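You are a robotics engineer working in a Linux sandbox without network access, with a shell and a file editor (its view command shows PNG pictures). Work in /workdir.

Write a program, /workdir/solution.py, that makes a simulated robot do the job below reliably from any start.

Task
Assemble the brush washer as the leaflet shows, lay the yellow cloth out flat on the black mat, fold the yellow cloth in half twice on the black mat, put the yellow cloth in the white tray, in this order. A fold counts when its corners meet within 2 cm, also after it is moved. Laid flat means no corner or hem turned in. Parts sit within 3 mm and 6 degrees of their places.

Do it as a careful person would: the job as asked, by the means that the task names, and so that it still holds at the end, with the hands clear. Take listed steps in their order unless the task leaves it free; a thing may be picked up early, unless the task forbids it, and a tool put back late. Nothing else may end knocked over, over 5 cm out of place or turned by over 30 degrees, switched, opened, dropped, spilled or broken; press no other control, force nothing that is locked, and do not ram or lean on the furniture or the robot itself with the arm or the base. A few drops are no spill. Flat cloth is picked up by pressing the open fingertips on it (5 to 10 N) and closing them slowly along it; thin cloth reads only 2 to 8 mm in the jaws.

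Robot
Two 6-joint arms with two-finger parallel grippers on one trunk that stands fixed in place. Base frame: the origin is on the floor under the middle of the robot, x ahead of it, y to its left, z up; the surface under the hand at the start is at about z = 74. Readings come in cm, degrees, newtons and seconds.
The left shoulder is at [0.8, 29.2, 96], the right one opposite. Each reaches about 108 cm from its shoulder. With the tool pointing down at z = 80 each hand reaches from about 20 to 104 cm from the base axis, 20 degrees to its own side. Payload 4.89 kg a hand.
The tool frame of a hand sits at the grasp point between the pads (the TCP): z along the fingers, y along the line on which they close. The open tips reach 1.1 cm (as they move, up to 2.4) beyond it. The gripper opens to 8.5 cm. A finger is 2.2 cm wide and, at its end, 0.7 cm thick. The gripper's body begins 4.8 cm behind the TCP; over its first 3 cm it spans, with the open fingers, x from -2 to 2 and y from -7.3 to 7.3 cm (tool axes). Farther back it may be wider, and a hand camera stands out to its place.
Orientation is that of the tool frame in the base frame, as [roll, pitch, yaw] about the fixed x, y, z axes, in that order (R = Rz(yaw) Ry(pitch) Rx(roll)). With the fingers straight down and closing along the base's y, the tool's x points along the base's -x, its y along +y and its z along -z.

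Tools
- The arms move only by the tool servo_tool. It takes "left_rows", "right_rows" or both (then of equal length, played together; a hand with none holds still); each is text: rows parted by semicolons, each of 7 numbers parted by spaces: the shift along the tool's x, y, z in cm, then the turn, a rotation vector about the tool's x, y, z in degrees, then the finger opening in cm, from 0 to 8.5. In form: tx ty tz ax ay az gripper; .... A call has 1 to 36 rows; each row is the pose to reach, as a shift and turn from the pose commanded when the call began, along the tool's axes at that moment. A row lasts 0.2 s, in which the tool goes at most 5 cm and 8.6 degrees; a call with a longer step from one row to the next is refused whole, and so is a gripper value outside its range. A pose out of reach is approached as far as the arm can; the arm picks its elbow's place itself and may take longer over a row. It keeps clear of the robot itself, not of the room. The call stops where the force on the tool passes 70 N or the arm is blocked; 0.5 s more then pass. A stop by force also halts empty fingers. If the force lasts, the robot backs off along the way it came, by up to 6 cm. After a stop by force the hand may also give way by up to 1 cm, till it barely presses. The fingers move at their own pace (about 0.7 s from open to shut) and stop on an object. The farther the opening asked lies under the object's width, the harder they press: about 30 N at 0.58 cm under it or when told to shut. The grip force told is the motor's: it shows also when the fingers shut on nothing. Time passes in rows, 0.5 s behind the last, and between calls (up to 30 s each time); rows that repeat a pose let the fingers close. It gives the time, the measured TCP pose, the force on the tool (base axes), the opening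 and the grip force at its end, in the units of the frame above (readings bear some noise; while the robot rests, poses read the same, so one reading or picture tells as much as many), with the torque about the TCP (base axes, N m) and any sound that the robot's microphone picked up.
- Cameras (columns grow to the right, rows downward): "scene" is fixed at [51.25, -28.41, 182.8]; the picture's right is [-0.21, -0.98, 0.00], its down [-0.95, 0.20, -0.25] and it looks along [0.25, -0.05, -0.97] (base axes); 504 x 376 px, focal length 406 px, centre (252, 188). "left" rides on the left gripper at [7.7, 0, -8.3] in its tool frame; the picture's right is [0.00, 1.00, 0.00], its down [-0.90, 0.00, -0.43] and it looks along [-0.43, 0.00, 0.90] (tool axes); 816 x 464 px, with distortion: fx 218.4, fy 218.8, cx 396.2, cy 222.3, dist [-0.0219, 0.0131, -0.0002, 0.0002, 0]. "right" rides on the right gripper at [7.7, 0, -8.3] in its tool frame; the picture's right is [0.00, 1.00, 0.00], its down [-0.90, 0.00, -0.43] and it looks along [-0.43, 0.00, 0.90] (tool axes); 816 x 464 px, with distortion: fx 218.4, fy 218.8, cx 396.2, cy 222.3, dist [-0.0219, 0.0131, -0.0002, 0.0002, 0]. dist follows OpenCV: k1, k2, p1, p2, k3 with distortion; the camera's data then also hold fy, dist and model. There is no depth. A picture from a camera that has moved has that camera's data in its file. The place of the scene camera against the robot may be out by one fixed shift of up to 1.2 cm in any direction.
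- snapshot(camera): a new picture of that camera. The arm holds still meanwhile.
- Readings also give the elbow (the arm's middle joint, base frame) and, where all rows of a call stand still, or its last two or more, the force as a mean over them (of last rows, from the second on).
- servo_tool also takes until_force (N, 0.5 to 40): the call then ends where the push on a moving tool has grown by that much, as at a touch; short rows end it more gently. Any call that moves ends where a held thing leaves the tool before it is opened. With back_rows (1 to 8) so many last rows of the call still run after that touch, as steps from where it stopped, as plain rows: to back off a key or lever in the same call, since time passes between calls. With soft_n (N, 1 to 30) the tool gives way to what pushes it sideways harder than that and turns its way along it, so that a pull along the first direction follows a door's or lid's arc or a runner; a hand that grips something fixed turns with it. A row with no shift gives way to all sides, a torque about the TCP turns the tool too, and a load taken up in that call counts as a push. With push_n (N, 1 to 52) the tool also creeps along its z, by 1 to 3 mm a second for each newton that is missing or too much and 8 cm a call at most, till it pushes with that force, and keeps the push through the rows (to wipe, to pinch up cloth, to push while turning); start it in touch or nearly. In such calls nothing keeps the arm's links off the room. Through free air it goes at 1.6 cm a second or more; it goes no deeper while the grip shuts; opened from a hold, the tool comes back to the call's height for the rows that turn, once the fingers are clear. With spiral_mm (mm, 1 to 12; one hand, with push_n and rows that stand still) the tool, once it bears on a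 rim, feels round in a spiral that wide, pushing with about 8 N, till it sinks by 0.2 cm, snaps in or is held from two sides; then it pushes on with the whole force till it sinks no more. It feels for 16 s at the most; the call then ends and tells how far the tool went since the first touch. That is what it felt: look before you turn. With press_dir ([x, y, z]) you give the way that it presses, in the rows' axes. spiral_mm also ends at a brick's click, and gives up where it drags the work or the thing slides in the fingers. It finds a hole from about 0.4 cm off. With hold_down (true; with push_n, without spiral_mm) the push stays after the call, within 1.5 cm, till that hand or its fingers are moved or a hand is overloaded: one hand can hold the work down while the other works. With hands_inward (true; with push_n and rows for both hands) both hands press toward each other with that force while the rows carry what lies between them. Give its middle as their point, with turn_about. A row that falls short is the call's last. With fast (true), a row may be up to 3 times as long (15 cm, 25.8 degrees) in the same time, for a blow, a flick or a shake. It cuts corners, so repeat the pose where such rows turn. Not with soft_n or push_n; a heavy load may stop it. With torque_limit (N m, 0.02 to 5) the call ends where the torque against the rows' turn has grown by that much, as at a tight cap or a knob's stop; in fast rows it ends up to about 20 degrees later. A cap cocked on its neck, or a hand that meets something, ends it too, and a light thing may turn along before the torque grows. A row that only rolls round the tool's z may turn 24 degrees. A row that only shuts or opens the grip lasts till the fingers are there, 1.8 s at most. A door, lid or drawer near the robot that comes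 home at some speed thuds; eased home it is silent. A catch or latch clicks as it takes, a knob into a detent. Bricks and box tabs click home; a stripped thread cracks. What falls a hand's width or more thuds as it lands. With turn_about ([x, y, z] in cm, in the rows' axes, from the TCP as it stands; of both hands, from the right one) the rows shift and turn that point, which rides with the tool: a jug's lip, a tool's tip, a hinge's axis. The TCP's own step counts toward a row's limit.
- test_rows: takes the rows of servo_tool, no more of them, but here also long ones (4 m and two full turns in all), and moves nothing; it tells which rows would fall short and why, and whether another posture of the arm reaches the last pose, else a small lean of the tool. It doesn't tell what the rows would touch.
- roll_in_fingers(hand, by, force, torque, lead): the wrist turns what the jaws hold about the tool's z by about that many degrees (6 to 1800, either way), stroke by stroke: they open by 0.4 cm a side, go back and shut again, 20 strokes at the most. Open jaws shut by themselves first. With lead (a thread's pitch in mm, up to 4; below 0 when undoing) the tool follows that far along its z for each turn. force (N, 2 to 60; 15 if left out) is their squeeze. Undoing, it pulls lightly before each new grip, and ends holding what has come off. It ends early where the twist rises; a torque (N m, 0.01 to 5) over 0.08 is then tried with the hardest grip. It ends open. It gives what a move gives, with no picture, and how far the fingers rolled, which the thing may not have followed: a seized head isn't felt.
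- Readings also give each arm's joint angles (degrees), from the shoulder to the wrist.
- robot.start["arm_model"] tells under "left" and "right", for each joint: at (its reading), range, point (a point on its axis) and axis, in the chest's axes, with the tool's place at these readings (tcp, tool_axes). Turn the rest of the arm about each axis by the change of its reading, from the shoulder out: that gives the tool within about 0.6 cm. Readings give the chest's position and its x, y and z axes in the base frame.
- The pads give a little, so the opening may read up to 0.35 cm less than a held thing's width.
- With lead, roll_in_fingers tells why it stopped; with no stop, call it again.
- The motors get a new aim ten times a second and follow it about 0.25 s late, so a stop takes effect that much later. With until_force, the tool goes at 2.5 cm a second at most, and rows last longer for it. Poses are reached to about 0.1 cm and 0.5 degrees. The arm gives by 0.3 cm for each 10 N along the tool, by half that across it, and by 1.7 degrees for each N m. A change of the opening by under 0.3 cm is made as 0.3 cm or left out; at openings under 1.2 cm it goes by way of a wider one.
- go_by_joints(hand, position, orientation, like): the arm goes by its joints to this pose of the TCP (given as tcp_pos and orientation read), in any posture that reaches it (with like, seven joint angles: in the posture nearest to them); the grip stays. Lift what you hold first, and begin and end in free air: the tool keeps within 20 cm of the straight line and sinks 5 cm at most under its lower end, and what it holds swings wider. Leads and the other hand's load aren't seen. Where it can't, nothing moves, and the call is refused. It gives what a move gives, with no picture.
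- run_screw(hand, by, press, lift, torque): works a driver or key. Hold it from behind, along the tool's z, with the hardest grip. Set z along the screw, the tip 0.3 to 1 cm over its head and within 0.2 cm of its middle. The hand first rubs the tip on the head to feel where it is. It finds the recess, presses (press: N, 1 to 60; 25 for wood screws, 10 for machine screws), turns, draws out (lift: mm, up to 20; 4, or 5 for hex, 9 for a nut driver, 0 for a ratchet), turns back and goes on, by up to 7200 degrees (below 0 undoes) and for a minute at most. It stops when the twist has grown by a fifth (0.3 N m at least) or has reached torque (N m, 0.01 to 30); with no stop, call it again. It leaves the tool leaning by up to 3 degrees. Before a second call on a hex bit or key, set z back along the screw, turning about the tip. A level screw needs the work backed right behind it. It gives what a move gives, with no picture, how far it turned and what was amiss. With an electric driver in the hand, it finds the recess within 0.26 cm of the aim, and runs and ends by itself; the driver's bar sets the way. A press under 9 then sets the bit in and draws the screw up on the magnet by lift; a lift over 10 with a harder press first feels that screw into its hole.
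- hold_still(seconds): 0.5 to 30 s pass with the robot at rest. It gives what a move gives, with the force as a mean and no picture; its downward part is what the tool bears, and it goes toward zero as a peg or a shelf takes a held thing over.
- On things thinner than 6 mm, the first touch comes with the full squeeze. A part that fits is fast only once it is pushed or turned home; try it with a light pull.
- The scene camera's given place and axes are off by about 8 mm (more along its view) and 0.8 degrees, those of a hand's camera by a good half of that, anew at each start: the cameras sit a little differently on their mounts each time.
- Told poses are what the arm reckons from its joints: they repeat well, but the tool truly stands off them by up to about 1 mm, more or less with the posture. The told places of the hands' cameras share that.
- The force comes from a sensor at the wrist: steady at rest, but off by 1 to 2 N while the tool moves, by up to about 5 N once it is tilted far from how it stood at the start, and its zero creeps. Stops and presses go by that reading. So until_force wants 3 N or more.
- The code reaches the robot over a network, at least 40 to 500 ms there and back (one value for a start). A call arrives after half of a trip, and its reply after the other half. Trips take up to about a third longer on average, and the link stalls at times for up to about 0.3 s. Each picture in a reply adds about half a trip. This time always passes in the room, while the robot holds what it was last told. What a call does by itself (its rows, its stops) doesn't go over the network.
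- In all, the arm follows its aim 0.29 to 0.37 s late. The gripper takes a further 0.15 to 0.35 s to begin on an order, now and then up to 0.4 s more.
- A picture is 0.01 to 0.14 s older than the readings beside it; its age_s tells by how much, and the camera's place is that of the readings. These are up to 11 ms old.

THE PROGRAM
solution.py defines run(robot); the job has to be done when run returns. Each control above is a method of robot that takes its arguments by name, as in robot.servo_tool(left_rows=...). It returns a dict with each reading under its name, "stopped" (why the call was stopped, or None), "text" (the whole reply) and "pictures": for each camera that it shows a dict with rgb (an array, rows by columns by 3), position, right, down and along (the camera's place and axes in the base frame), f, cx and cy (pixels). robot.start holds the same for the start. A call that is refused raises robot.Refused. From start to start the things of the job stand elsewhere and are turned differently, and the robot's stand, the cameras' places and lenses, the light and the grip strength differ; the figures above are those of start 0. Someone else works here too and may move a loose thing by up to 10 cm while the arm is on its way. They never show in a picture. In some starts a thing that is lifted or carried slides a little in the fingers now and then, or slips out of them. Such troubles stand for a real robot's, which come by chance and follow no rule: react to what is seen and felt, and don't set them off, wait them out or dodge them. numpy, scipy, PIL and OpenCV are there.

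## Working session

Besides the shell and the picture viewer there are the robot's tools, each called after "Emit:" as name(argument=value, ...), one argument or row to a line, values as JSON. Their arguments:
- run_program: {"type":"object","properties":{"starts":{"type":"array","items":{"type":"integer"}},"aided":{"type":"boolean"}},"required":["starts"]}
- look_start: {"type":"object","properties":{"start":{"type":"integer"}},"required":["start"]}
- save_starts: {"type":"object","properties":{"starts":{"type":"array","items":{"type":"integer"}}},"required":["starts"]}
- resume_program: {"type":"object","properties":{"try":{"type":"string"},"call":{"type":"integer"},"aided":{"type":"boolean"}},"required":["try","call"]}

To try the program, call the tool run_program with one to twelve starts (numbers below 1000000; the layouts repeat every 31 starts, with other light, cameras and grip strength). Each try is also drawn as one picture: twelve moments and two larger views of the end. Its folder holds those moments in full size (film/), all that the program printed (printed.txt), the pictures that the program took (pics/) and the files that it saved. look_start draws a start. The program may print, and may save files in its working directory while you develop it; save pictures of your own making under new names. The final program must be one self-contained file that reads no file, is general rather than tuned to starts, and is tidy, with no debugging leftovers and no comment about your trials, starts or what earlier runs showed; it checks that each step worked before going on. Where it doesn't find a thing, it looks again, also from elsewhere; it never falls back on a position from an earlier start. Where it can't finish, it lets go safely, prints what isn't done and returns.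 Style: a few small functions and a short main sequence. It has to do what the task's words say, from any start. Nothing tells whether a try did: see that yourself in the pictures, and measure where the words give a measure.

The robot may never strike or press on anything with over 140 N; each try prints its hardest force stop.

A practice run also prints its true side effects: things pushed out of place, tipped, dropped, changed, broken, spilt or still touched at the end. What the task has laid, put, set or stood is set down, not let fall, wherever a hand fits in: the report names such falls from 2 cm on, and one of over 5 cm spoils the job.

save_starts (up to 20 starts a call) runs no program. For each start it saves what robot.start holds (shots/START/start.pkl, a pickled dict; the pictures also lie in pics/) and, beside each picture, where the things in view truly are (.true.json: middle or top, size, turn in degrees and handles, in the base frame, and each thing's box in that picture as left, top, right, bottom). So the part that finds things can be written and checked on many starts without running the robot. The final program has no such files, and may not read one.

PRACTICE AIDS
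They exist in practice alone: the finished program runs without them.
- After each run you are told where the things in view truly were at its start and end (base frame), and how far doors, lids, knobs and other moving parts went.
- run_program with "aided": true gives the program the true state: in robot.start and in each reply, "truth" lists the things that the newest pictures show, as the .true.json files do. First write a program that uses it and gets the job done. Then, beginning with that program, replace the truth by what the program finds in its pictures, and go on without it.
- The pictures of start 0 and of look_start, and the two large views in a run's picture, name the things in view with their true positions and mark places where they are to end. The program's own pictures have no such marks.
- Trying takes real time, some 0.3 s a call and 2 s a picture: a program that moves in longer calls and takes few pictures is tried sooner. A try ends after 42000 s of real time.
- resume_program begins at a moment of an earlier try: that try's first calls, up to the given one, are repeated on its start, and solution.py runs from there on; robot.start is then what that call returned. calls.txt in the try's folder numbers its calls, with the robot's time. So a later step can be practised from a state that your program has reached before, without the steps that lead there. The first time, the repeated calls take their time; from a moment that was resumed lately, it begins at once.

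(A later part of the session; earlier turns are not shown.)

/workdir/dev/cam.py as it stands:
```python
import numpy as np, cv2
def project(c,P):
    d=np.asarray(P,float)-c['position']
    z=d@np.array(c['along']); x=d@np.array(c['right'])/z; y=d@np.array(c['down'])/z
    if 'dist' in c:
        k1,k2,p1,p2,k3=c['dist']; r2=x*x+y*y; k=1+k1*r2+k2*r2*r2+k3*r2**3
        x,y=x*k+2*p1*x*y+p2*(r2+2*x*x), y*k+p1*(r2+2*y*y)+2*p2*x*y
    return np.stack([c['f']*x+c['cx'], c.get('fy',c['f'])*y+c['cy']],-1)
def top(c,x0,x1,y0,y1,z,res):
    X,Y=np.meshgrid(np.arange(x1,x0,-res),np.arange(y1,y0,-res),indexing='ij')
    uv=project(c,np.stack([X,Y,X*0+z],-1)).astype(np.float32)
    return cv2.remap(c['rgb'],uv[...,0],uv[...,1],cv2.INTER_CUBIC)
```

```bash
cd /workdir; cat src/40_cloth_vision.py src/50_pinch.py
```

```text
# ---------------------------------------------------------------- seeing the cloth

CLOTH, LAYER = 29.3, 0.22


def silhouette(view, centre, reach, z=MAT_Z + 0.15):
    """The outline of the largest yellow patch near a place, as points on the plane at height z."""
    plan = Plan(centre[:2] - reach, centre[:2] + reach, z, reach / 170)
    rgb, seen = plan.draw(view)
    red, green, blue = np.moveaxis(rgb, -1, 0)
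    strength = (green - blue) * (seen & (green > 0.58 * red) & (blue < 0.62 * green))
    yellow = strength > np.maximum(0.45 * cv2.dilate(strength, np.ones((7, 7))), 14)
    patches = cv2.findContours(cv2.morphologyEx(yellow.astype(np.uint8), cv2.MORPH_OPEN, np.ones((2, 2))),
                               cv2.RETR_EXTERNAL, cv2.CHAIN_APPROX_NONE)[0]
    patch = max(patches, key=cv2.contourArea, default=None)
    if patch is None or cv2.contourArea(patch) * plan.cell ** 2 < 2:
        raise Failed('the cloth is not in sight')
    return plan.points[patch[:, 0, 1], patch[:, 0, 0]]


def extreme(points, heading):
    """The point of an outline that lies farthest toward a heading."""
    ahead = points @ unit(heading)
    tip = points[ahead > ahead.max() - 0.25].mean(0)
    return tip + (ahead.max() - tip @ unit(heading)) * unit(heading)


def straight_edge(points, start, end):
    """The line that fits the middle of the outline between two of its points, as (a, b, c) of ax + by + c = 0."""
    along = unit(heading_of(end - start))
    share = (points - start) @ along / max(apart(start, end), 1)
    middle = points[(abs(share - 0.5) < 0.36) & (abs((points - start) @ np.cross(UP, along)) < 3), :2]
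    if len(middle) < 5:
        middle = np.array([start, end + 0.1 * along])[:, :2]
    dx, dy, x, y = cv2.fitLine(middle.astype(np.float32), cv2.DIST_HUBER, 0.1, 0.01, 0.01).ravel()
    return np.array([dy, -dx, dx * y - dy * x])


class Shape:
    """The cloth from above: its `tips`, and the `corners` where its straight edges would meet.

    Both run near left, near right, far right, far left; side k runs from corner k to the next.
    """

    def __init__(self, points):
        flat = points[:, :2].astype(np.float32)
        self.points, self.share = points, cv2.contourArea(flat) / CLOTH ** 2
        self.turn = wrap(cv2.minAreaRect(flat)[2], 90)
        self.outward = self.turn + np.array([135, 225, 315, 45])
        self.tips = np.array([extreme(points, heading) for heading in self.outward])
        edges = np.array([straight_edge(points, self.tips[k], self.tips[(k + 1) % 4]) for k in range(4)])
        self.corners = np.array([at_height(c / (c[2] + 1e-9), points[0, 2]) for c in np.cross(np.roll(edges, 1, 0), edges)])
        self.sides = np.linalg.norm(self.corners - np.roll(self.corners, -1, 0), axis=1)
        self.missing = np.array([(c - t) @ unit(h) for c, t, h in zip(self.corners, self.tips, self.outward)])

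    def beside(self, corner, distance, outward):
        """The outermost point of the side that faces outward, over a finger's width, at a distance from a corner."""
        along = unit(outward + 90) * np.sign(wrap(outward - self.outward[corner]))
        start = self.corners[corner] + distance * along
        edge = self.points[abs((self.points - start) @ along) < 1.1]
        return start + ((edge - start) @ unit(outward)).max() * unit(outward)

    def is_whole(self):
        return self.share > 0.95 and self.sides.min() > CLOTH - 1.3

    def is_folded(self, folds, leeway=0.0):
        """Whether no layer stands out from the outline that so many folds leave."""
        longest = (CLOTH + 1.6 if folds == 1 else CLOTH / 2 + 1.25, CLOTH / 2 + (1.1 if folds == 1 else 1.25))
        covered = 0.94 - leeway / 10 < self.share * 2 ** folds < 1.16 + leeway / 10
        return covered and (self.sides < np.tile(longest, 2) + leeway).all()


def hem_of(view, point, axis):
    """For a strip that has a ridge along an axis: where its hems cross the axis, and how much length the ridge takes."""
    offsets = silhouette(view, point, 19, MAT_Z + 2 * LAYER) - point
    along, across = offsets @ unit(axis), offsets @ unit(axis + 90)
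    hems = np.median([0, *along[(along < 3) & (abs(abs(across) - 5.5) < 1)]])
    ends = across[abs(along - hems - 3.5) < 0.5]
    return point + hems * unit(axis), CLOTH - (np.ptp(ends) if len(ends) else 0)


# ---------------------------------------------------------------- pinching the cloth

FINGERTIP = 0.7
SOME_CLOTH = 0.12


def shortfall(opening):
    """How far short of their shut length the fingers end at an opening."""
    return 0.027 * max(opening - 2.6, 0) * (opening - 0.4)


def sideways(hand, pose, spare=0):
    """The pose leaned as far as the reach asks, but only so that both fingertips stay level."""
    return suited(hand, pose, pose.heading + 180 * (unit(pose.heading) @ (pose.tip - SHOULDER[hand]) < 0), spare)


def camera_side(hand, place, closing, wish):
    """Of the two headings that close the fingers along a line, the one nearer to the wish that the wrist allows."""
    poses = [suited(hand, Pose(place, closing + turn)) for turn in (90, -90)]
    return min(poses, key=lambda pose: (abs(arm_at(hand, pose)[1]) > 165, abs(pose.heading - wish))).heading


class Grip:
    """Two fingertips set down `outer` and `inner` cm in from a corner; the inner one stays put.

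    An outer finger that starts beside the cloth stands lower, on the mat, and so pushes all layers up.
    With both fingers on the cloth, only the top layer comes.
    """
    window = 1.8

    def __init__(self, hand, point, inward, wish, outer=-1, inner=3.2, layers=1, turn=0, lean=0):
        self.hand, self.inward, self.closing, self.least_lean = hand, inward, inward + turn, lean * unit(inward)
        self.inner, self.opening, self.layers = inner, inner - outer, layers
        self.rise = self.step = (0.11 + 0.06 * layers) * (outer < 0)
        self.camera = camera_side(hand, point, self.closing, wish)
        self.set_at(point)

    def set_at(self, point):
        self.point = point
        self.lean = sideways(self.hand, Pose(self.middle(0) + 2 * UP, self.camera, self.least_lean)).lean

    def middle(self, opening):
        return self.point + unit(self.inward) * (self.inner - opening / 2)

    def pose(self, opening, height=0):
        slope = self.rise / (max(opening, 2) + FINGERTIP)
        z = MAT_Z + self.layers * LAYER - slope * (opening + FINGERTIP) / 2 - shortfall(opening) + height
        return Pose(at_height(self.middle(max(opening, 0.4)), z), self.camera,
                    self.lean + np.degrees(slope) * unit(self.closing), opening)

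    def aim(self, view):
        """Correct the grip's point from a close view."""
        points = silhouette(view, self.point, 8, MAT_Z + 0.7 * self.layers * LAYER)
        along, across = (abs((points - self.point) @ unit(self.inward + turn)) for turn in (0, 90))
        points = points[(along < 2.5) & (across < self.window)]
        if not len(points):
            raise Failed('the cloth has moved')
        self.set_at(extreme(points, self.inward + 180))
        self.rise = self.step


class Edge(Grip):
    """A grip that is set on an edge instead of a corner."""
    window = 0.3


class Ridge(Edge):
    """Both fingertips close along an edge onto a point of it, raising a ridge across all layers of the cloth."""

    def __init__(self, hand, point, inward, wish, inset, layers=1, lean=0):
        self.inset = inset
        super().__init__(hand, point, inward, wish, 0, 4, layers, turn=90, lean=lean)

    def middle(self, opening):
        return self.point + self.inset * unit(self.inward)


def stroke(rig, grips, openings):
    """Press on the cloth and go through the openings; returns why it was stopped, if it was."""
    rows = {}
    for hand, grip in grips.items():
        height = rig.pose(hand).tip[2] - grip.pose(rig.width(hand)).tip[2]
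        rows[hand] = [grip.pose(opening, height) for opening in openings]
    return rig.play(rows, push_n=8)


def load_on(rig, grip, unloaded):
    """Which fingertip bears the press: from -1 for the outer one alone to 1 for the inner one alone."""
    force, moment = rig.wrench(grip.hand) - unloaded
    along, across = unit(grip.closing), unit(grip.closing + 90)
    offset = -(100 * moment @ across + FINGER * force @ along) / max(force[2], 3)
    return np.clip(2 * offset / (grip.opening + FINGERTIP), -1, 1)


def press(rig, grips, opening):
    """Set the open fingertips down, and tip the tools till both fingers bear."""
    rig.go({hand: grip.pose(opening, 1.0) for hand, grip in grips.items()}, settle=4)
    unloaded = {hand: rig.wrench(hand) for hand in grips}
    stroke(rig, grips, [opening] * 4)
    for change in (0.12, 0.09, 0.06, 0.03):
        stroke(rig, grips, [opening] * 3)
        loads = {grip: load_on(rig, grip, unloaded[hand]) for hand, grip in grips.items()}
        if max(map(abs, loads.values())) < 0.55:
            return
        for grip, load in loads.items():
            grip.rise = min(grip.rise + change * load, grip.step + 0.2)


def set_down(rig, grips):
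    """Aim from a close view and set the open fingertips on the cloth."""
    opening = max(grip.opening for grip in grips.values())
    rig.travel({hand: grip.pose(opening).backed(6) for hand, grip in grips.items()})
    for hand, grip in grips.items():
        grip.aim(rig.look(hand))
    press(rig, grips, opening)


def pinch_once(rig, grips):
    """Press the open fingertips on the cloth, close them slowly along it, and lift a little."""
    set_down(rig, grips)
    for _ in range(3):
        if not stroke(rig, grips, [*np.arange(min(map(rig.width, grips)) - 0.4, 1.15, -0.4), 0, 0, 0]):
            break
    for _ in range(3):
        if not rig.play({hand: [grip.pose(0, height) for height in (0.7, 1.5)] for hand, grip in grips.items()}):
            break


def pinch(rig, grips):
    for _ in range(3):
        pinch_once(rig, grips)
        grips = {hand: grip for hand, grip in grips.items() if not SOME_CLOTH < rig.width(hand) < 1.5}
        if not grips:
            return
        let_go(rig, {hand: grip.closing + 180 for hand, grip in grips.items()}, 4)
    raise Failed('the cloth could not be pinched up')


def unpinch(rig, grips):
    """Set the grips down and stroke what they hold flat again."""
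    rig.go({hand: grip.pose(0, 0.4) for hand, grip in grips.items()})
    stroke(rig, grips, [0] * 4)
    stroke(rig, grips, np.arange(1.3, 5, 0.4))
    rig.go({hand: grip.pose(5).backed(6) for hand, grip in grips.items()})


def pinch_layers(rig, grips, least):
    """Pinch up the cloth, and undo it if a grip reads thinner than it should."""
    pinch_once(rig, grips)
    if not all(least < rig.width(hand) < 1.5 for hand in grips):
        unpinch(rig, grips)
        raise Failed('the fingers did not catch every layer')


def pinch_pair(rig, grips):
    """Pinch with both hands: at once if they have room, else the nearer first, which then leans aside."""
    if apart(grips[LEFT].point, grips[RIGHT].point) > 26:
        return pinch(rig, grips)
    first, second = sorted(HANDS, key=lambda hand: grips[hand].point[0])
    rig.travel({second: PARKED[second]})
    pinch(rig, {first: grips[first]})
    rig.go({first: rig.pose(first).but(lean=24 * unit(heading_of(grips[second].point - grips[first].point)))})
    pinch(rig, {second: grips[second]})


def let_go(rig, outward, widest, **push):
    """Move each outer finger outward while the inner one stays, then lift; a push strokes the cloth flat."""
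    if push:
        rig.play({hand: [rig.pose(hand)] * 2 for hand in outward}, **push)
    rows = {}
    for hand, heading in outward.items():
        now, width = rig.pose(hand), max(rig.width(hand), 0.3)
        _, side, down = now.rotation.as_matrix().T
        side = side * np.sign(side @ unit(heading))
        rows[hand] = [now.moved(side * (opening - width) / 2 + down * shortfall(opening)).but(opening=opening)
                      for opening in np.linspace(1.3, widest, int(2 * widest) - 1)]
    rig.play(rows, **push)
    rig.go(*({hand: rig.pose(hand).moved(z * UP) for hand in outward} for z in (0.3, 6)), step=2)


def poise(rig, place, height, line, opening=0.0, bias=0.0):
    """Bring the right hand over a place, its fingers one behind the other along a line; returns its pose."""
    pose = Pose(at_height(place, MAT_Z + height), camera_side(RIGHT, place, line, 180), bias * unit(line), opening)
    rig.travel({RIGHT: sideways(RIGHT, pose, 3)})
    return rig.pose(RIGHT)


def iron(rig, start, outward):
    """Hold the cloth down with one finger and stroke it flat with the other, which is set a little higher."""
    pose = poise(rig, start, 1.4, outward, 1.3, 2.6)
    rig.play({RIGHT: [pose] * 4}, push_n=5)
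    let_go(rig, {RIGHT: outward}, 8.3, push_n=5)


def unroll(rig, corner, outward):
    """Flatten a corner that is bent down: press on the bend, and draw it inward while the mat holds the tip."""
    out = unit(outward)
    pose = poise(rig, corner - 1.3 * out, 2.4, outward)
    rig.go({RIGHT: pose.moved(-0.8 * UP)}, {RIGHT: pose.moved(-2 * UP - 1.2 * out)}, step=0.2)
    rig.play({RIGHT: [rig.pose(RIGHT).moved(max(way, 0) * out) for way in np.linspace(-1, 1, 9)]}, push_n=5)
    rig.go({RIGHT: rig.pose(RIGHT).moved(4 * UP)}, step=1)


def uncurl(rig, tip, outward, layers=1):
    """Flatten a corner that curls up: arch the cloth behind its tip the other way, and stroke it out again."""
    inset = 0.4 + 0.05 * layers
    grip = Grip(RIGHT, tip, outward + 180, 180, inset, inset + 3.2, layers)
    set_down(rig, {RIGHT: grip})
    for closed in ((0.4, 0.75, 1.1, 1.1, 1.1), (0.75, 0.4, 0, 0, 0)):
        stroke(rig, {RIGHT: grip}, grip.opening - np.array(closed))
    rig.go({RIGHT: rig.pose(RIGHT).moved(4 * UP)}, step=1)


def tap(rig, point, outward, depth):
    """Push the shut fingers along the mat against an edge, so that the layers that stand out slide in."""
    pose = poise(rig, point + 2.2 * unit(outward), 0.6, outward)
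    rig.go({RIGHT: pose.moved(-1.2 * UP)}, step=0.15, until_force=3)
    pose = rig.pose(RIGHT).moved(0.1 * UP)
    rig.go(*({RIGHT: pose.moved(-way * unit(outward))} for way in (0, 1.5 + depth, 1.5 + depth, 0)), step=0.4)
```

```bash
cd /workdir; cat src/10_view.py src/15_rig.py; cat dev/ul.py dev/res.sh
```

```text
# ---------------------------------------------------------------- pictures

class View:
    """A hand camera's picture. `mount` holds the camera's shift and turn on its hand, and the arm's shift."""
    CLEAR_ROWS = 258

    def __init__(self, picture, mount):
        self.rgb = np.asarray(picture['rgb'], np.float32)
        self.told = np.array(picture['position'], float)
        self.told_axes = np.array([picture[k] for k in ('right', 'down', 'along')], float).T
        self.focal = np.array([picture['f'], picture['fy']])
        self.centre = np.array([picture['cx'], picture['cy']])
        self.dist = np.array(picture['dist'], float)
        self.mount = mount

    @property
    def eye(self):
        return self.told + self.told_axes @ self.mount[:3] + self.mount[6:]

    @property
    def axes(self):
        return self.told_axes @ Rot.from_rotvec(self.mount[3:6], degrees=True).as_matrix()

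    def pixels(self, points):
        q = (np.asarray(points, float) - self.eye) @ self.axes
        x, y = np.moveaxis(np.clip(q[..., :2] / np.maximum(q[..., 2:], 1e-3), -3, 3), -1, 0)
        k1, k2, p1, p2, k3 = self.dist
        r2 = x * x + y * y
        k = 1 + r2 * (k1 + r2 * (k2 + r2 * k3))
        bent = [x * k + 2 * p1 * x * y + p2 * (r2 + 2 * x * x), y * k + p1 * (r2 + 2 * y * y) + 2 * p2 * x * y]
        return np.stack(bent, -1) * self.focal + self.centre

    def clear(self, uv, margin=2):
        """Which pixels lie in the picture and clear of the open gripper."""
        u, v = uv[..., 0], uv[..., 1]
        return (u > margin) & (u < self.rgb.shape[1] - 1 - margin) & (v > margin) & (v < self.CLEAR_ROWS - margin)

    def colours(self, uv):
        return cv2.remap(self.rgb, uv.astype(np.float32), None, cv2.INTER_LINEAR)

    def normals(self, points, along):
        """Pixels of points on edges, and the edges' unit normals in the picture."""
        uv = self.pixels(points)
        t = self.pixels(points + 0.05 * along) - uv
        return uv, t[:, ::-1] * [1, -1] / (np.linalg.norm(t, axis=1, keepdims=True) + 1e-9)

    def profiles(self, uv, normals, reach):
        offsets = np.arange(-reach, reach + 0.1, 0.5)
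        return offsets, self.colours(uv[:, None] + offsets[:, None] * normals[:, None])


class Plan:
    """A square-celled map of a level plane; rows run along x and columns along y."""

    def __init__(self, low, high, z, cell):
        self.low, self.cell = np.array(low[:2], float), cell
        x, y = np.meshgrid(np.arange(low[0], high[0], cell), np.arange(low[1], high[1], cell), indexing='ij')
        self.points = np.stack([x, y, np.full_like(x, z)], -1)

    def draw(self, view):
        uv = view.pixels(self.points)
        return view.colours(uv), view.clear(uv)


def peaks(strength, offsets):
    """Offset of each row's highest value, to a fraction of a step."""
    k = np.clip(strength.argmax(1), 1, strength.shape[1] - 2)
    a, b, c = (strength[np.arange(len(k)), k + i] for i in (-1, 0, 1))
    return offsets[k] + np.clip((a - c) / (2 * (a - 2 * b + c) - 1e-9), -1, 1) * (offsets[1] - offsets[0])


def mat_rim(mat, eye=None):
    """Points round the mat (x, y, heading), with the rim's direction and the outward direction at each."""
    points, along, outward = [], [], []
    for k in range(4):
        out, side = unit(mat[2] + 90 * k), unit(mat[2] + 90 * k + 90)
        middle = at_height(mat, MAT_Z) + out * MAT_SIZE[k % 2] / 2
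        if eye is not None and (eye - middle) @ out > 0:
            middle[2] = TABLE_Z
        s = np.linspace(-0.48, 0.48, 40) * MAT_SIZE[1 - k % 2]
        points.append(middle + s[:, None] * side)
        along += [side] * len(s)
        outward += [out] * len(s)
    return np.vstack(points), np.array(along), np.array(outward)


def find_mat(view):
    """The mat's rough place: the rectangle that is darkest inside its rim and brightest outside."""
    plan = Plan((40, -85), (125, 20), MAT_Z, 0.5)
    rgb, seen = plan.draw(view)
    light = np.log(rgb.min(2) + 10)
    light = np.where(seen, light - np.median(light[seen]), 0).astype(np.float32)
    best = (0.3, None)
    for turn in range(-44, 46, 2):
        points, _, outward = mat_rim((0, 0, turn))
        kernel = np.zeros((129, 129), np.float32)
        for side in (-1, 1):
            np.add.at(kernel, tuple(np.rint((points + 0.8 * side * outward)[:, :2] / plan.cell + 64).astype(int).T), side)
        score = cv2.filter2D(light, -1, kernel / len(points), borderType=cv2.BORDER_CONSTANT)
        if score.max() > best[0]:
            best = (score.max(), np.append(plan.points.reshape(-1, 3)[score.argmax(), :2], turn))
    return best[1]


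def rim_pixels(view, mat, reach):
    """Where the mat's rim shows: which rim points, their pixels and the rim's normals there."""
    points, along, outward = mat_rim(mat, view.eye)
    uv, normals = view.normals(points, along)
    normals *= np.sign(((view.pixels(points + 0.05 * outward) - uv) * normals).sum(1))[:, None]
    offsets, rgb = view.profiles(uv, normals, reach + 2)
    light = rgb.mean(2)
    shift = peaks(light[:, 4:] - light[:, :-4], offsets[2:-2])
    uv = uv + shift[:, None] * normals
    inside, outside = (view.colours((uv + side * 3 * normals)[None])[0] for side in (-1, 1))
    good = view.clear(uv, 5) & (abs(shift) < reach - 0.5) & (outside.min(1) > 1.4 * inside.max(1) + 10)
    return good, uv[good], normals[good]


def calibrate(views, mounts, mat):
    """Fit both cameras' mounts and the mat's place to the mat's rim in all views; returns the mat."""
    def misfit(x, found):
        mounts[LEFT][:], mounts[RIGHT][:] = x[3:12], x[12:]
        errors = [((view.pixels(mat_rim(x[:3], view.eye)[0][good]) - uv) * normals).sum(1)
                  for view, (good, uv, normals) in zip(views, found)]
        return np.concatenate(errors + [x[3:] * np.tile([1, 1, 1, 1.5, 1.5, 1.5, 3, 3, 4], 2)])

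    x = np.concatenate([mat, mounts[LEFT], mounts[RIGHT]])
    for reach in (12, 5, 3):
        found = [rim_pixels(view, x[:3], reach) for view in views]
        x = least_squares(misfit, x, args=(found,), loss='cauchy', f_scale=reach / 6).x
        errors = misfit(x, found)
    if len(errors) < 40 * len(views) or np.median(abs(errors)) > 0.6:
        raise Failed('the cameras could not be set against the mat')
    return x[:3]


# ---------------------------------------------------------------- moving the hands

SHOULDER = {LEFT: np.array([6.0, 42.0, 96.0]), RIGHT: np.array([6.0, -42.0, 96.0])}
FINGER = 2.37
FULL_STRETCH, FULL_ROLL = 80.0, 170.0
FREE_Z = TABLE_Z + 12


def tilt(lean):
    return Rot.from_rotvec([lean[1], -lean[0], 0], degrees=True)


class Pose:
    """A hand's pose: where its shut fingertips are, the heading of its camera's side, and its opening.

    `lean` is a level vector, in degrees, toward which the fingers are tipped from straight down.
    """

    def __init__(self, tip, heading, lean=(0, 0, 0), opening=0.0):
        self.tip, self.heading, self.lean, self.opening = np.array(tip, float), heading, np.array(lean, float), opening
        self.rotation = tilt(self.lean) * Rot.from_euler('xz', [180, heading], degrees=True)
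        x, _, z = self.rotation.as_matrix().T
        self.tcp = self.tip - FINGER * z + 1.1 * abs(x[2]) * UP

    @staticmethod
    def of(tcp, rotation, opening):
        x, _, z = rotation.as_matrix().T
        lean = np.degrees(np.arccos(np.clip(-z[2], -1, 1))) * unit(heading_of(z))
        return Pose(tcp + FINGER * z - 1.1 * abs(x[2]) * UP, heading_of(tilt(lean).inv().apply(x)), lean, opening)

    def but(self, **changes):
        return Pose(**{**{k: getattr(self, k) for k in ('tip', 'heading', 'lean', 'opening')}, **changes})

    def moved(self, shift):
        return self.but(tip=self.tip + shift)

    def backed(self, distance):
        return self.moved(self.rotation.apply([0, 0, -distance]))

    def toward(self, goal, share):
        mixed = (getattr(self, k) * (1 - share) + getattr(goal, k) * share for k in ('tip', 'heading', 'lean'))
        return Pose(*mixed, goal.opening)


def arm_at(hand, pose):
    """How far the arm is stretched, how far its wrist is rolled, and the camera's heading with no roll."""
    x, _, z = pose.rotation.as_matrix().T
    wrist = pose.tcp - 24.2 * z - SHOULDER[hand]
    swing = heading_of(wrist) + np.degrees(np.arcsin(13.4 / np.hypot(*wrist[:2]))) * (1 if hand == LEFT else -1)
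    link = np.cross(z, unit(swing + 90))
    link /= np.linalg.norm(link)
    forearm = wrist - 10 * link
    return np.hypot(forearm @ unit(swing), forearm[2]), heading_of([-x @ link, np.cross(link, x) @ z]), swing + 180


def reaches(hand, pose):
    stretch, roll, _ = arm_at(hand, pose)
    return stretch < FULL_STRETCH and abs(roll) < FULL_ROLL


def suited(hand, pose, toward=None, spare=0):
    """The pose leaned outward as far as the reach asks, with its heading counted as the wrist rolls."""
    toward = heading_of(pose.tip - SHOULDER[hand]) if toward is None else toward
    for extra in range(50):
        leaned = pose.but(lean=pose.lean + extra * unit(toward))
        stretch, roll, home = arm_at(hand, leaned)
        if stretch + spare < FULL_STRETCH + 0.6:
            return leaned.but(heading=home + roll + wrap(pose.heading - home - roll))
    raise Failed(f'the {hand} hand cannot reach {pose.tip.round()}')


def other(hand):
    return LEFT if hand == RIGHT else RIGHT


class Rig:
    """The robot, with its latest readings and what is known about its cameras."""

    def __init__(self, robot):
        self.robot, self.readings = robot, robot.start
        self.mounts = {hand: np.zeros(9) for hand in HANDS}
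        self.opening = {hand: float(np.clip(self.width(hand), 0, 8.5)) for hand in HANDS}

    def width(self, hand):
        return self.readings[hand + '_grip_width']

    def wrench(self, hand):
        return np.array([self.readings[hand + '_ft_force'], self.readings[hand + '_moment']])

    def pose(self, hand):
        rotation = Rot.from_euler('xyz', self.readings[hand + '_orientation'], degrees=True)
        return Pose.of(self.readings[hand + '_tcp_pos'] + self.mounts[hand][6:], rotation, self.opening[hand])

    def look(self, hand):
        return View(self.robot.snapshot(camera=hand)['pictures'][hand], self.mounts[hand])

    def play(self, rows, **options):
        """One call through a list of poses for each hand; returns why it was stopped, if it was."""
        for hand, poses in rows.items():
            now = self.pose(hand)
            back = now.rotation.inv()
            numbers = [(*back.apply(p.tcp - now.tcp), *(back * p.rotation).as_rotvec(degrees=True), p.opening)
                       for p in poses]
            options[hand + '_rows'] = ';'.join(' '.join(f'{n:.3f}' for n in row) for row in numbers)
        try:
            self.readings = self.robot.servo_tool(**options)
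        except self.robot.Refused as refusal:
            raise Failed(f'a move was refused: {refusal}')
        self.opening.update({hand: poses[-1].opening for hand, poses in rows.items()})
        return self.readings['stopped']

    def go(self, *ways, step=4.5, settle=0, **options):
        """Go through the ways, each a pose for every hand that moves; returns whether an awaited touch came."""
        last = {hand: suited(hand, self.pose(hand)) for hand in ways[0]}
        rows = []
        for way in ways:
            goal = {hand: suited(hand, way[hand]) for hand in last}
            turn = max(abs(goal[h].heading - last[h].heading) + np.linalg.norm(goal[h].lean - last[h].lean) for h in last)
            shift = max(np.linalg.norm(goal[h].tip - last[h].tip) for h in last)
            count = int(max(turn / 8, shift / step)) + 1
            rows += [{h: last[h].toward(goal[h], (k + 1) / count) for h in last} for k in range(count)]
            last = goal
        rows += [last] * settle
        for first in range(0, len(rows), 36):
            part, widths = rows[first:first + 36], {hand: self.width(hand) for hand in last}
            stopped = self.play({hand: [row[hand] for row in part] for hand in last}, **options) or ''
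            if 'as much as was asked' in stopped:
                return True
            if 'left the tool' in stopped and all(self.width(h) > min(widths[h] - 0.15, 7) for h in last):
                rest = rows[first + int(re.search(r'row (\d+)', stopped)[1]):]
                return bool(rest) and self.go(*rest, step=step, **options)
            if stopped or max(np.linalg.norm(self.pose(h).tip - part[-1][h].tip) for h in last) > 1.5:
                raise Failed(stopped or 'a hand fell short of its pose')
        return False

    def travel(self, goals):
        """Rise, cross over above everything on the table, and come to rest at the goals."""
        now = {hand: self.pose(hand) for hand in goals}
        high = [{h: pose.but(tip=at_height(pose.tip, max(pose.tip[2], FREE_Z))) for h, pose in way.items()}
                for way in (now, goals)]
        self.go(*high, goals, settle=2)

    def look_from(self, hand, tip, heading, lean=(0, 0, 0)):
        self.travel({hand: Pose(tip, heading, lean, 8.5), other(hand): PARKED[other(hand)]})
        return self.look(hand)

    def set_opening(self, hand, opening):
        self.play({hand: [self.pose(hand).but(opening=opening)] * 2})


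PARKED = {LEFT: Pose((52, 38, 98), 160, opening=8.5), RIGHT: Pose((60, -55, 98), 190, opening=8.5)}


def survey(rig):
    """Find the mat and set both cameras against it; returns the mat and the views of the parts beside it."""
    for place in ((79, -33, 100), (72, -20, 108), (72, -48, 108)):
        views = [rig.look_from(RIGHT, place, 180)]
        mat = find_mat(views[0])
        if mat is not None:
            break
    else:
        raise Failed('the black mat was not found')
    stops = [(RIGHT, -6, -6, 18, 100), (RIGHT, -4, 8, 23, 310), (RIGHT, -8, 26, 13, 190), (RIGHT, -8, 30, 15, 270),
             (RIGHT, 7, 30, 17, 250), (LEFT, 6, 34, 16, 90), (LEFT, -9, 34, 15, 90), (LEFT, -10, 28, 21, 20),
             (LEFT, -10, 20, 13, 110), (LEFT, -8, 26, 24, 190)]
    views += [rig.look_from(hand, (mat[0] + x, mat[1] + y, TABLE_Z + z), heading) for hand, x, y, z, heading in stops]
    return calibrate(views, rig.mounts, mat), views[4:8]
# unaided run loader
exec(open('dev/ld.py').read())
import json
def pics(run):
    return [f for f in sorted(glob.glob('runs/%s/pics/*.png'%run)) if not f.split('/')[-1].startswith('000')]
def uview(f,mounts):
    d=json.load(open(f[:-3]+'json')); d['rgb']=cv2.imread(f)[:,:,::-1]; h=LEFT if 'left' in f else RIGHT
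    v=View(d,mounts[h]); v.n=int(f.split('/')[-1].split('_')[0]); v.hand=h; return v
def urun(run):
    mounts={h:np.zeros(9) for h in HANDS}; F=sorted(pics(run),key=lambda f:int(f.split('/')[-1].split('_')[0]))
    V=[uview(f,mounts) for f in F[:11]]; mat=calibrate(V,mounts,find_mat(V[0]))
    return mat,mounts,F
#!/bin/bash
# res.sh body.py : build a resume program; MOUNTS by start id taken from the given runs
python3 - "$@" <<'P'
import sys,glob,pickle,numpy as np
M={}
for r in sys.argv[2:]:
    s=int(r.split('start')[1]); m={}
    for h in('left','right'): m[h]=pickle.load(open(sorted(glob.glob('runs/%s/*_%s.pkl'%(r,h[0])))[-1],'rb'))['mount'].round(4).tolist()
    d=[pickle.load(open(f,'rb')) for f in sorted(glob.glob('runs/%s/*.pkl'%r))]
    M[s]=(m,[x['readings'][h+'_tcp_pos'] for x in d for h in ['right']])
src=''.join(open(f).read() for f in sorted(glob.glob('src/[0-6]*.py'))+['dev/spy.py','dev/trC.py'])
src+='''
MOUNTS = %r
def resumed(robot):
    global SPY; SPY = Spy(robot); rig = Rig(SPY); p = np.array(robot.start['right_tcp_pos'])
    s = min(MOUNTS, key=lambda s: np.linalg.norm(np.array(MOUNTS[s][1]) - p, axis=1).min()); print('start', s)
    for h in HANDS:
        rig.mounts[h][:] = MOUNTS[s][0][h]
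        if rig.width(h) < 1.1: rig.opening[h] = 0
    return s, rig, Cloth(rig, np.array([83.8 if s == 23 else 78.8, -37.7 if s in (14, 19, 22, 30) else -32.7, 0]))
''' % M
open('solution.py','w').write(src+open(sys.argv[1]).read())
P
```

```bash
cd /workdir; ls runs | tail -14; ls runs/036_start93 ; sed -n 60,135p runs/036_start93/calls.txt | cut -c1-170; cat runs/036_start93/printed.txt | head -40; ls runs/036_start93/pics | grep png | head -50 | tr '\n' ' '
```

```text
034_start55
035_start24
036_start101
036_start102
036_start108
036_start110
036_start112
036_start114
036_start116
036_start118
036_start119
036_start123
036_start93
036_start94
calls.txt
film
film.png
pics
printed.txt
solution.py
60 164.1 s snapshot
61 169.4 s servo_tool
62 169.8 s snapshot
63 178.1 s servo_tool
64 178.5 s snapshot
65 183.9 s servo_tool
66 184.2 s snapshot
67 189.8 s servo_tool
68 190.1 s snapshot
69 195.5 s servo_tool
70 195.8 s snapshot
71 201.0 s servo_tool
72 201.3 s snapshot
73 202.7 s servo_tool
74 206.0 s servo_tool
75 208.8 s servo_tool
76 211.6 s servo_tool
77 212.8 s servo_tool
78 215.6 s servo_tool
79 216.8 s servo_tool
80 217.9 s servo_tool
81 219.8 s servo_tool
82 225.3 s servo_tool
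83 227.1 s servo_tool
84 229.9 s servo_tool
85 231.9 s servo_tool
86 236.7 s servo_tool
87 237.1 s snapshot
88 242.4 s servo_tool
89 242.8 s snapshot
90 247.9 s servo_tool
91 248.3 s snapshot
92 249.6 s servo_tool
93 252.2 s servo_tool
94 255.1 s servo_tool
95 260.3 s servo_tool
96 261.5 s servo_tool
97 264.3 s servo_tool
98 265.5 s servo_tool
99 266.6 s servo_tool
100 271.1 s servo_tool
101 272.9 s servo_tool
102 275.0 s servo_tool
103 276.9 s servo_tool
104 281.9 s servo_tool
105 282.3 s snapshot
106 287.6 s servo_tool
107 288.0 s snapshot
108 293.0 s servo_tool
109 293.4 s snapshot
110 298.8 s servo_tool
111 299.1 s snapshot
112 305.2 s servo_tool
113 305.5 s snapshot
114 310.9 s servo_tool
115 311.3 s snapshot
116 317.0 s servo_tool
117 317.3 s snapshot
118 322.7 s servo_tool
119 323.1 s snapshot
120 331.3 s servo_tool
121 331.7 s snapshot
122 337.1 s servo_tool
123 337.5 s snapshot
124 344.5 s servo_tool
125 344.8 s snapshot
126 350.2 s servo_tool
127 350.5 s snapshot
128 357.6 s servo_tool
129 357.9 s snapshot
130 363.3 s servo_tool
131 363.6 s snapshot
132 371.4 s servo_tool
133 371.8 s snapshot
134 377.1 s servo_tool
135 377.5 s snapshot
Trying again: the tank has moved
Trying again: stopped in row 5 (right hand): the held thing left the tool; the commanded pose is now the measured one
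Trying again: the tank was not found
Trying again: the tank was not found
Trying again: the tank was not found
Trying again: the tank was not found
Trying again: the tank was not found
Trying again: the tank was not found
Trying again: the tank was not found
Trying again: the tank was not found
Trying again: the tank was not found
Trying again: the tank was not found
Trying again: the tank was not found
Trying again: the tank was not found
Trying again: the plate was not found
Trying again: the plate was not found
Trying again: the plate was not found
Trying again: the plate was not found
Trying again: the plate was not found
Trying again: the plate was not found
Trying again: the plate was not found
Trying again: the plate was not found
Trying again: the plate was not found
Trying again: the plate was not found
Trying again: the plate was not found
Trying again: the plate was not found
The job is not done: the brush washer is not fully assembled, and the cloth has not been begun
000_left.png 000_right.png 000_scene.png 002_right.png 005_right.png 008_right.png 011_right.png 013_right.png 016_right.png 019_left.png 021_left.png 024_left.png 026_left.png 029_left.png 032_left.png 035_left.png 038_right.png 043_left.png 046_left.png 048_right.png 052_right.png 055_right.png 057_right.png 060_left.png 063_left.png 066_right.png 076_left.png 078_left.png 081_right.png 083_right.png 086_right.png 088_right.png 091_left.png 093_left.png 096_right.png 113_left.png 116_left.png 118_right.png 134_left.png 136_left.png 139_left.png 141_left.png 143_right.png 146_right.png 148_right.png 150_right.png 153_right.png 155_right.png 157_right.png 160_right.png 
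```

```bash
cd /workdir; cat dev/ld.py; cat dev/sheet.py | head -30; python3 - <<'E'
import cv2,numpy as np
fs=['091_left','093_left','096_right','113_left','116_left','118_right','134_left','136_left','139_left','141_left','143_right','146_right']
ims=[]
for f in fs:
    im=cv2.imread('runs/036_start93/pics/%s.png'%f)[:300,150:650].copy()
    cv2.putText(im,f,(5,20),0,0.6,(0,0,255),2); ims.append(im)
cv2.imwrite('viz/a.png',np.vstack([np.hstack(ims[i:i+3]) for i in range(0,12,3)]))
E
```

```text
import sys,pickle,glob,time,os,numpy as np
exec(''.join(open(f).read() for f in sorted(glob.glob('/workdir/src/[0-8]*.py'))))
np.set_printoptions(precision=2,suppress=True,linewidth=200)
N={'base':'brush washer base','tank':'rinsing tank','plate':'scrubbing plate','rest':'notched brush rest','tray':'white tray'}
def load(f,mount=None):
    d=pickle.load(open(f[:-3]+'pkl','rb')); d['rgb']=cv2.imread(f[:-3]+'jpg')[:,:,::-1]
    v=View(d,d.get('mount',np.zeros(9)) if mount is None else mount); v.d=d; v.hand=LEFT if f[-5]=='l' else RIGHT; return v
def true(v,part):
    t=v.d['truth'][N[part.name]]; return part,np.array(t['centre'])-[0,0,part.size[2]/2],spin(t['yaw'])
import sys,glob,os,pickle,re; sys.path.insert(0,'dev')
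from cam import *
# sheet.py regex cols rundirs... ; looks are rectified, others cropped at the fingertips
pat=sys.argv[1]; cols=int(sys.argv[2]); rows=[]; S=int(os.environ.get('S',256)); allim=[]
for d in sys.argv[3:]:
    ims=[]
    for f in sorted(glob.glob(d+'/[0-9]*.jpg'),key=lambda f:int(os.path.basename(f).split('_')[0])):
        n=os.path.basename(f)[:-4]
        if not re.search(pat,n): continue
        c=pickle.load(open(f[:-3]+'pkl','rb')); c['rgb']=cv2.imread(f)
        if 'look' in n:
            y=c['position'][1]; y=-33 if y>-50 else y-5; hw=22; x=77
            if re.search(r'^\d+_(f2|tray|fix)',n) and os.environ.get('ZOOM'): hw=13; x=69 if y==-33 else c['position'][0]+6; y=-24 if y==-33 else y
            im=cv2.resize(top(c,x-hw,x+hw,y-hw,y+hw,74.3,hw/256),(S,S),interpolation=cv2.INTER_AREA)
        else:
            r=int(os.environ.get('R',100)); im=cv2.resize(cv2.rotate(c['rgb'][max(0,195-r):195+r,396-r:396+r],cv2.ROTATE_180),(S,S),interpolation=cv2.INTER_CUBIC)
        cv2.putText(im,d.split('start')[1]+':'+n,(3,14),0,0.45,(0,255,0),1); ims.append(im)
    if os.environ.get('FLOW'): allim+=ims; continue
    while len(ims)%cols: ims.append(np.zeros((S,S,3),np.uint8))
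    allim+=ims
while len(allim)%cols: allim.append(np.zeros((S,S,3),np.uint8))
cv2.imwrite(os.environ.get('O','viz/a.png'),np.vstack([np.hstack(allim[k:k+cols]) for k in range(0,len(allim),cols)]))
```

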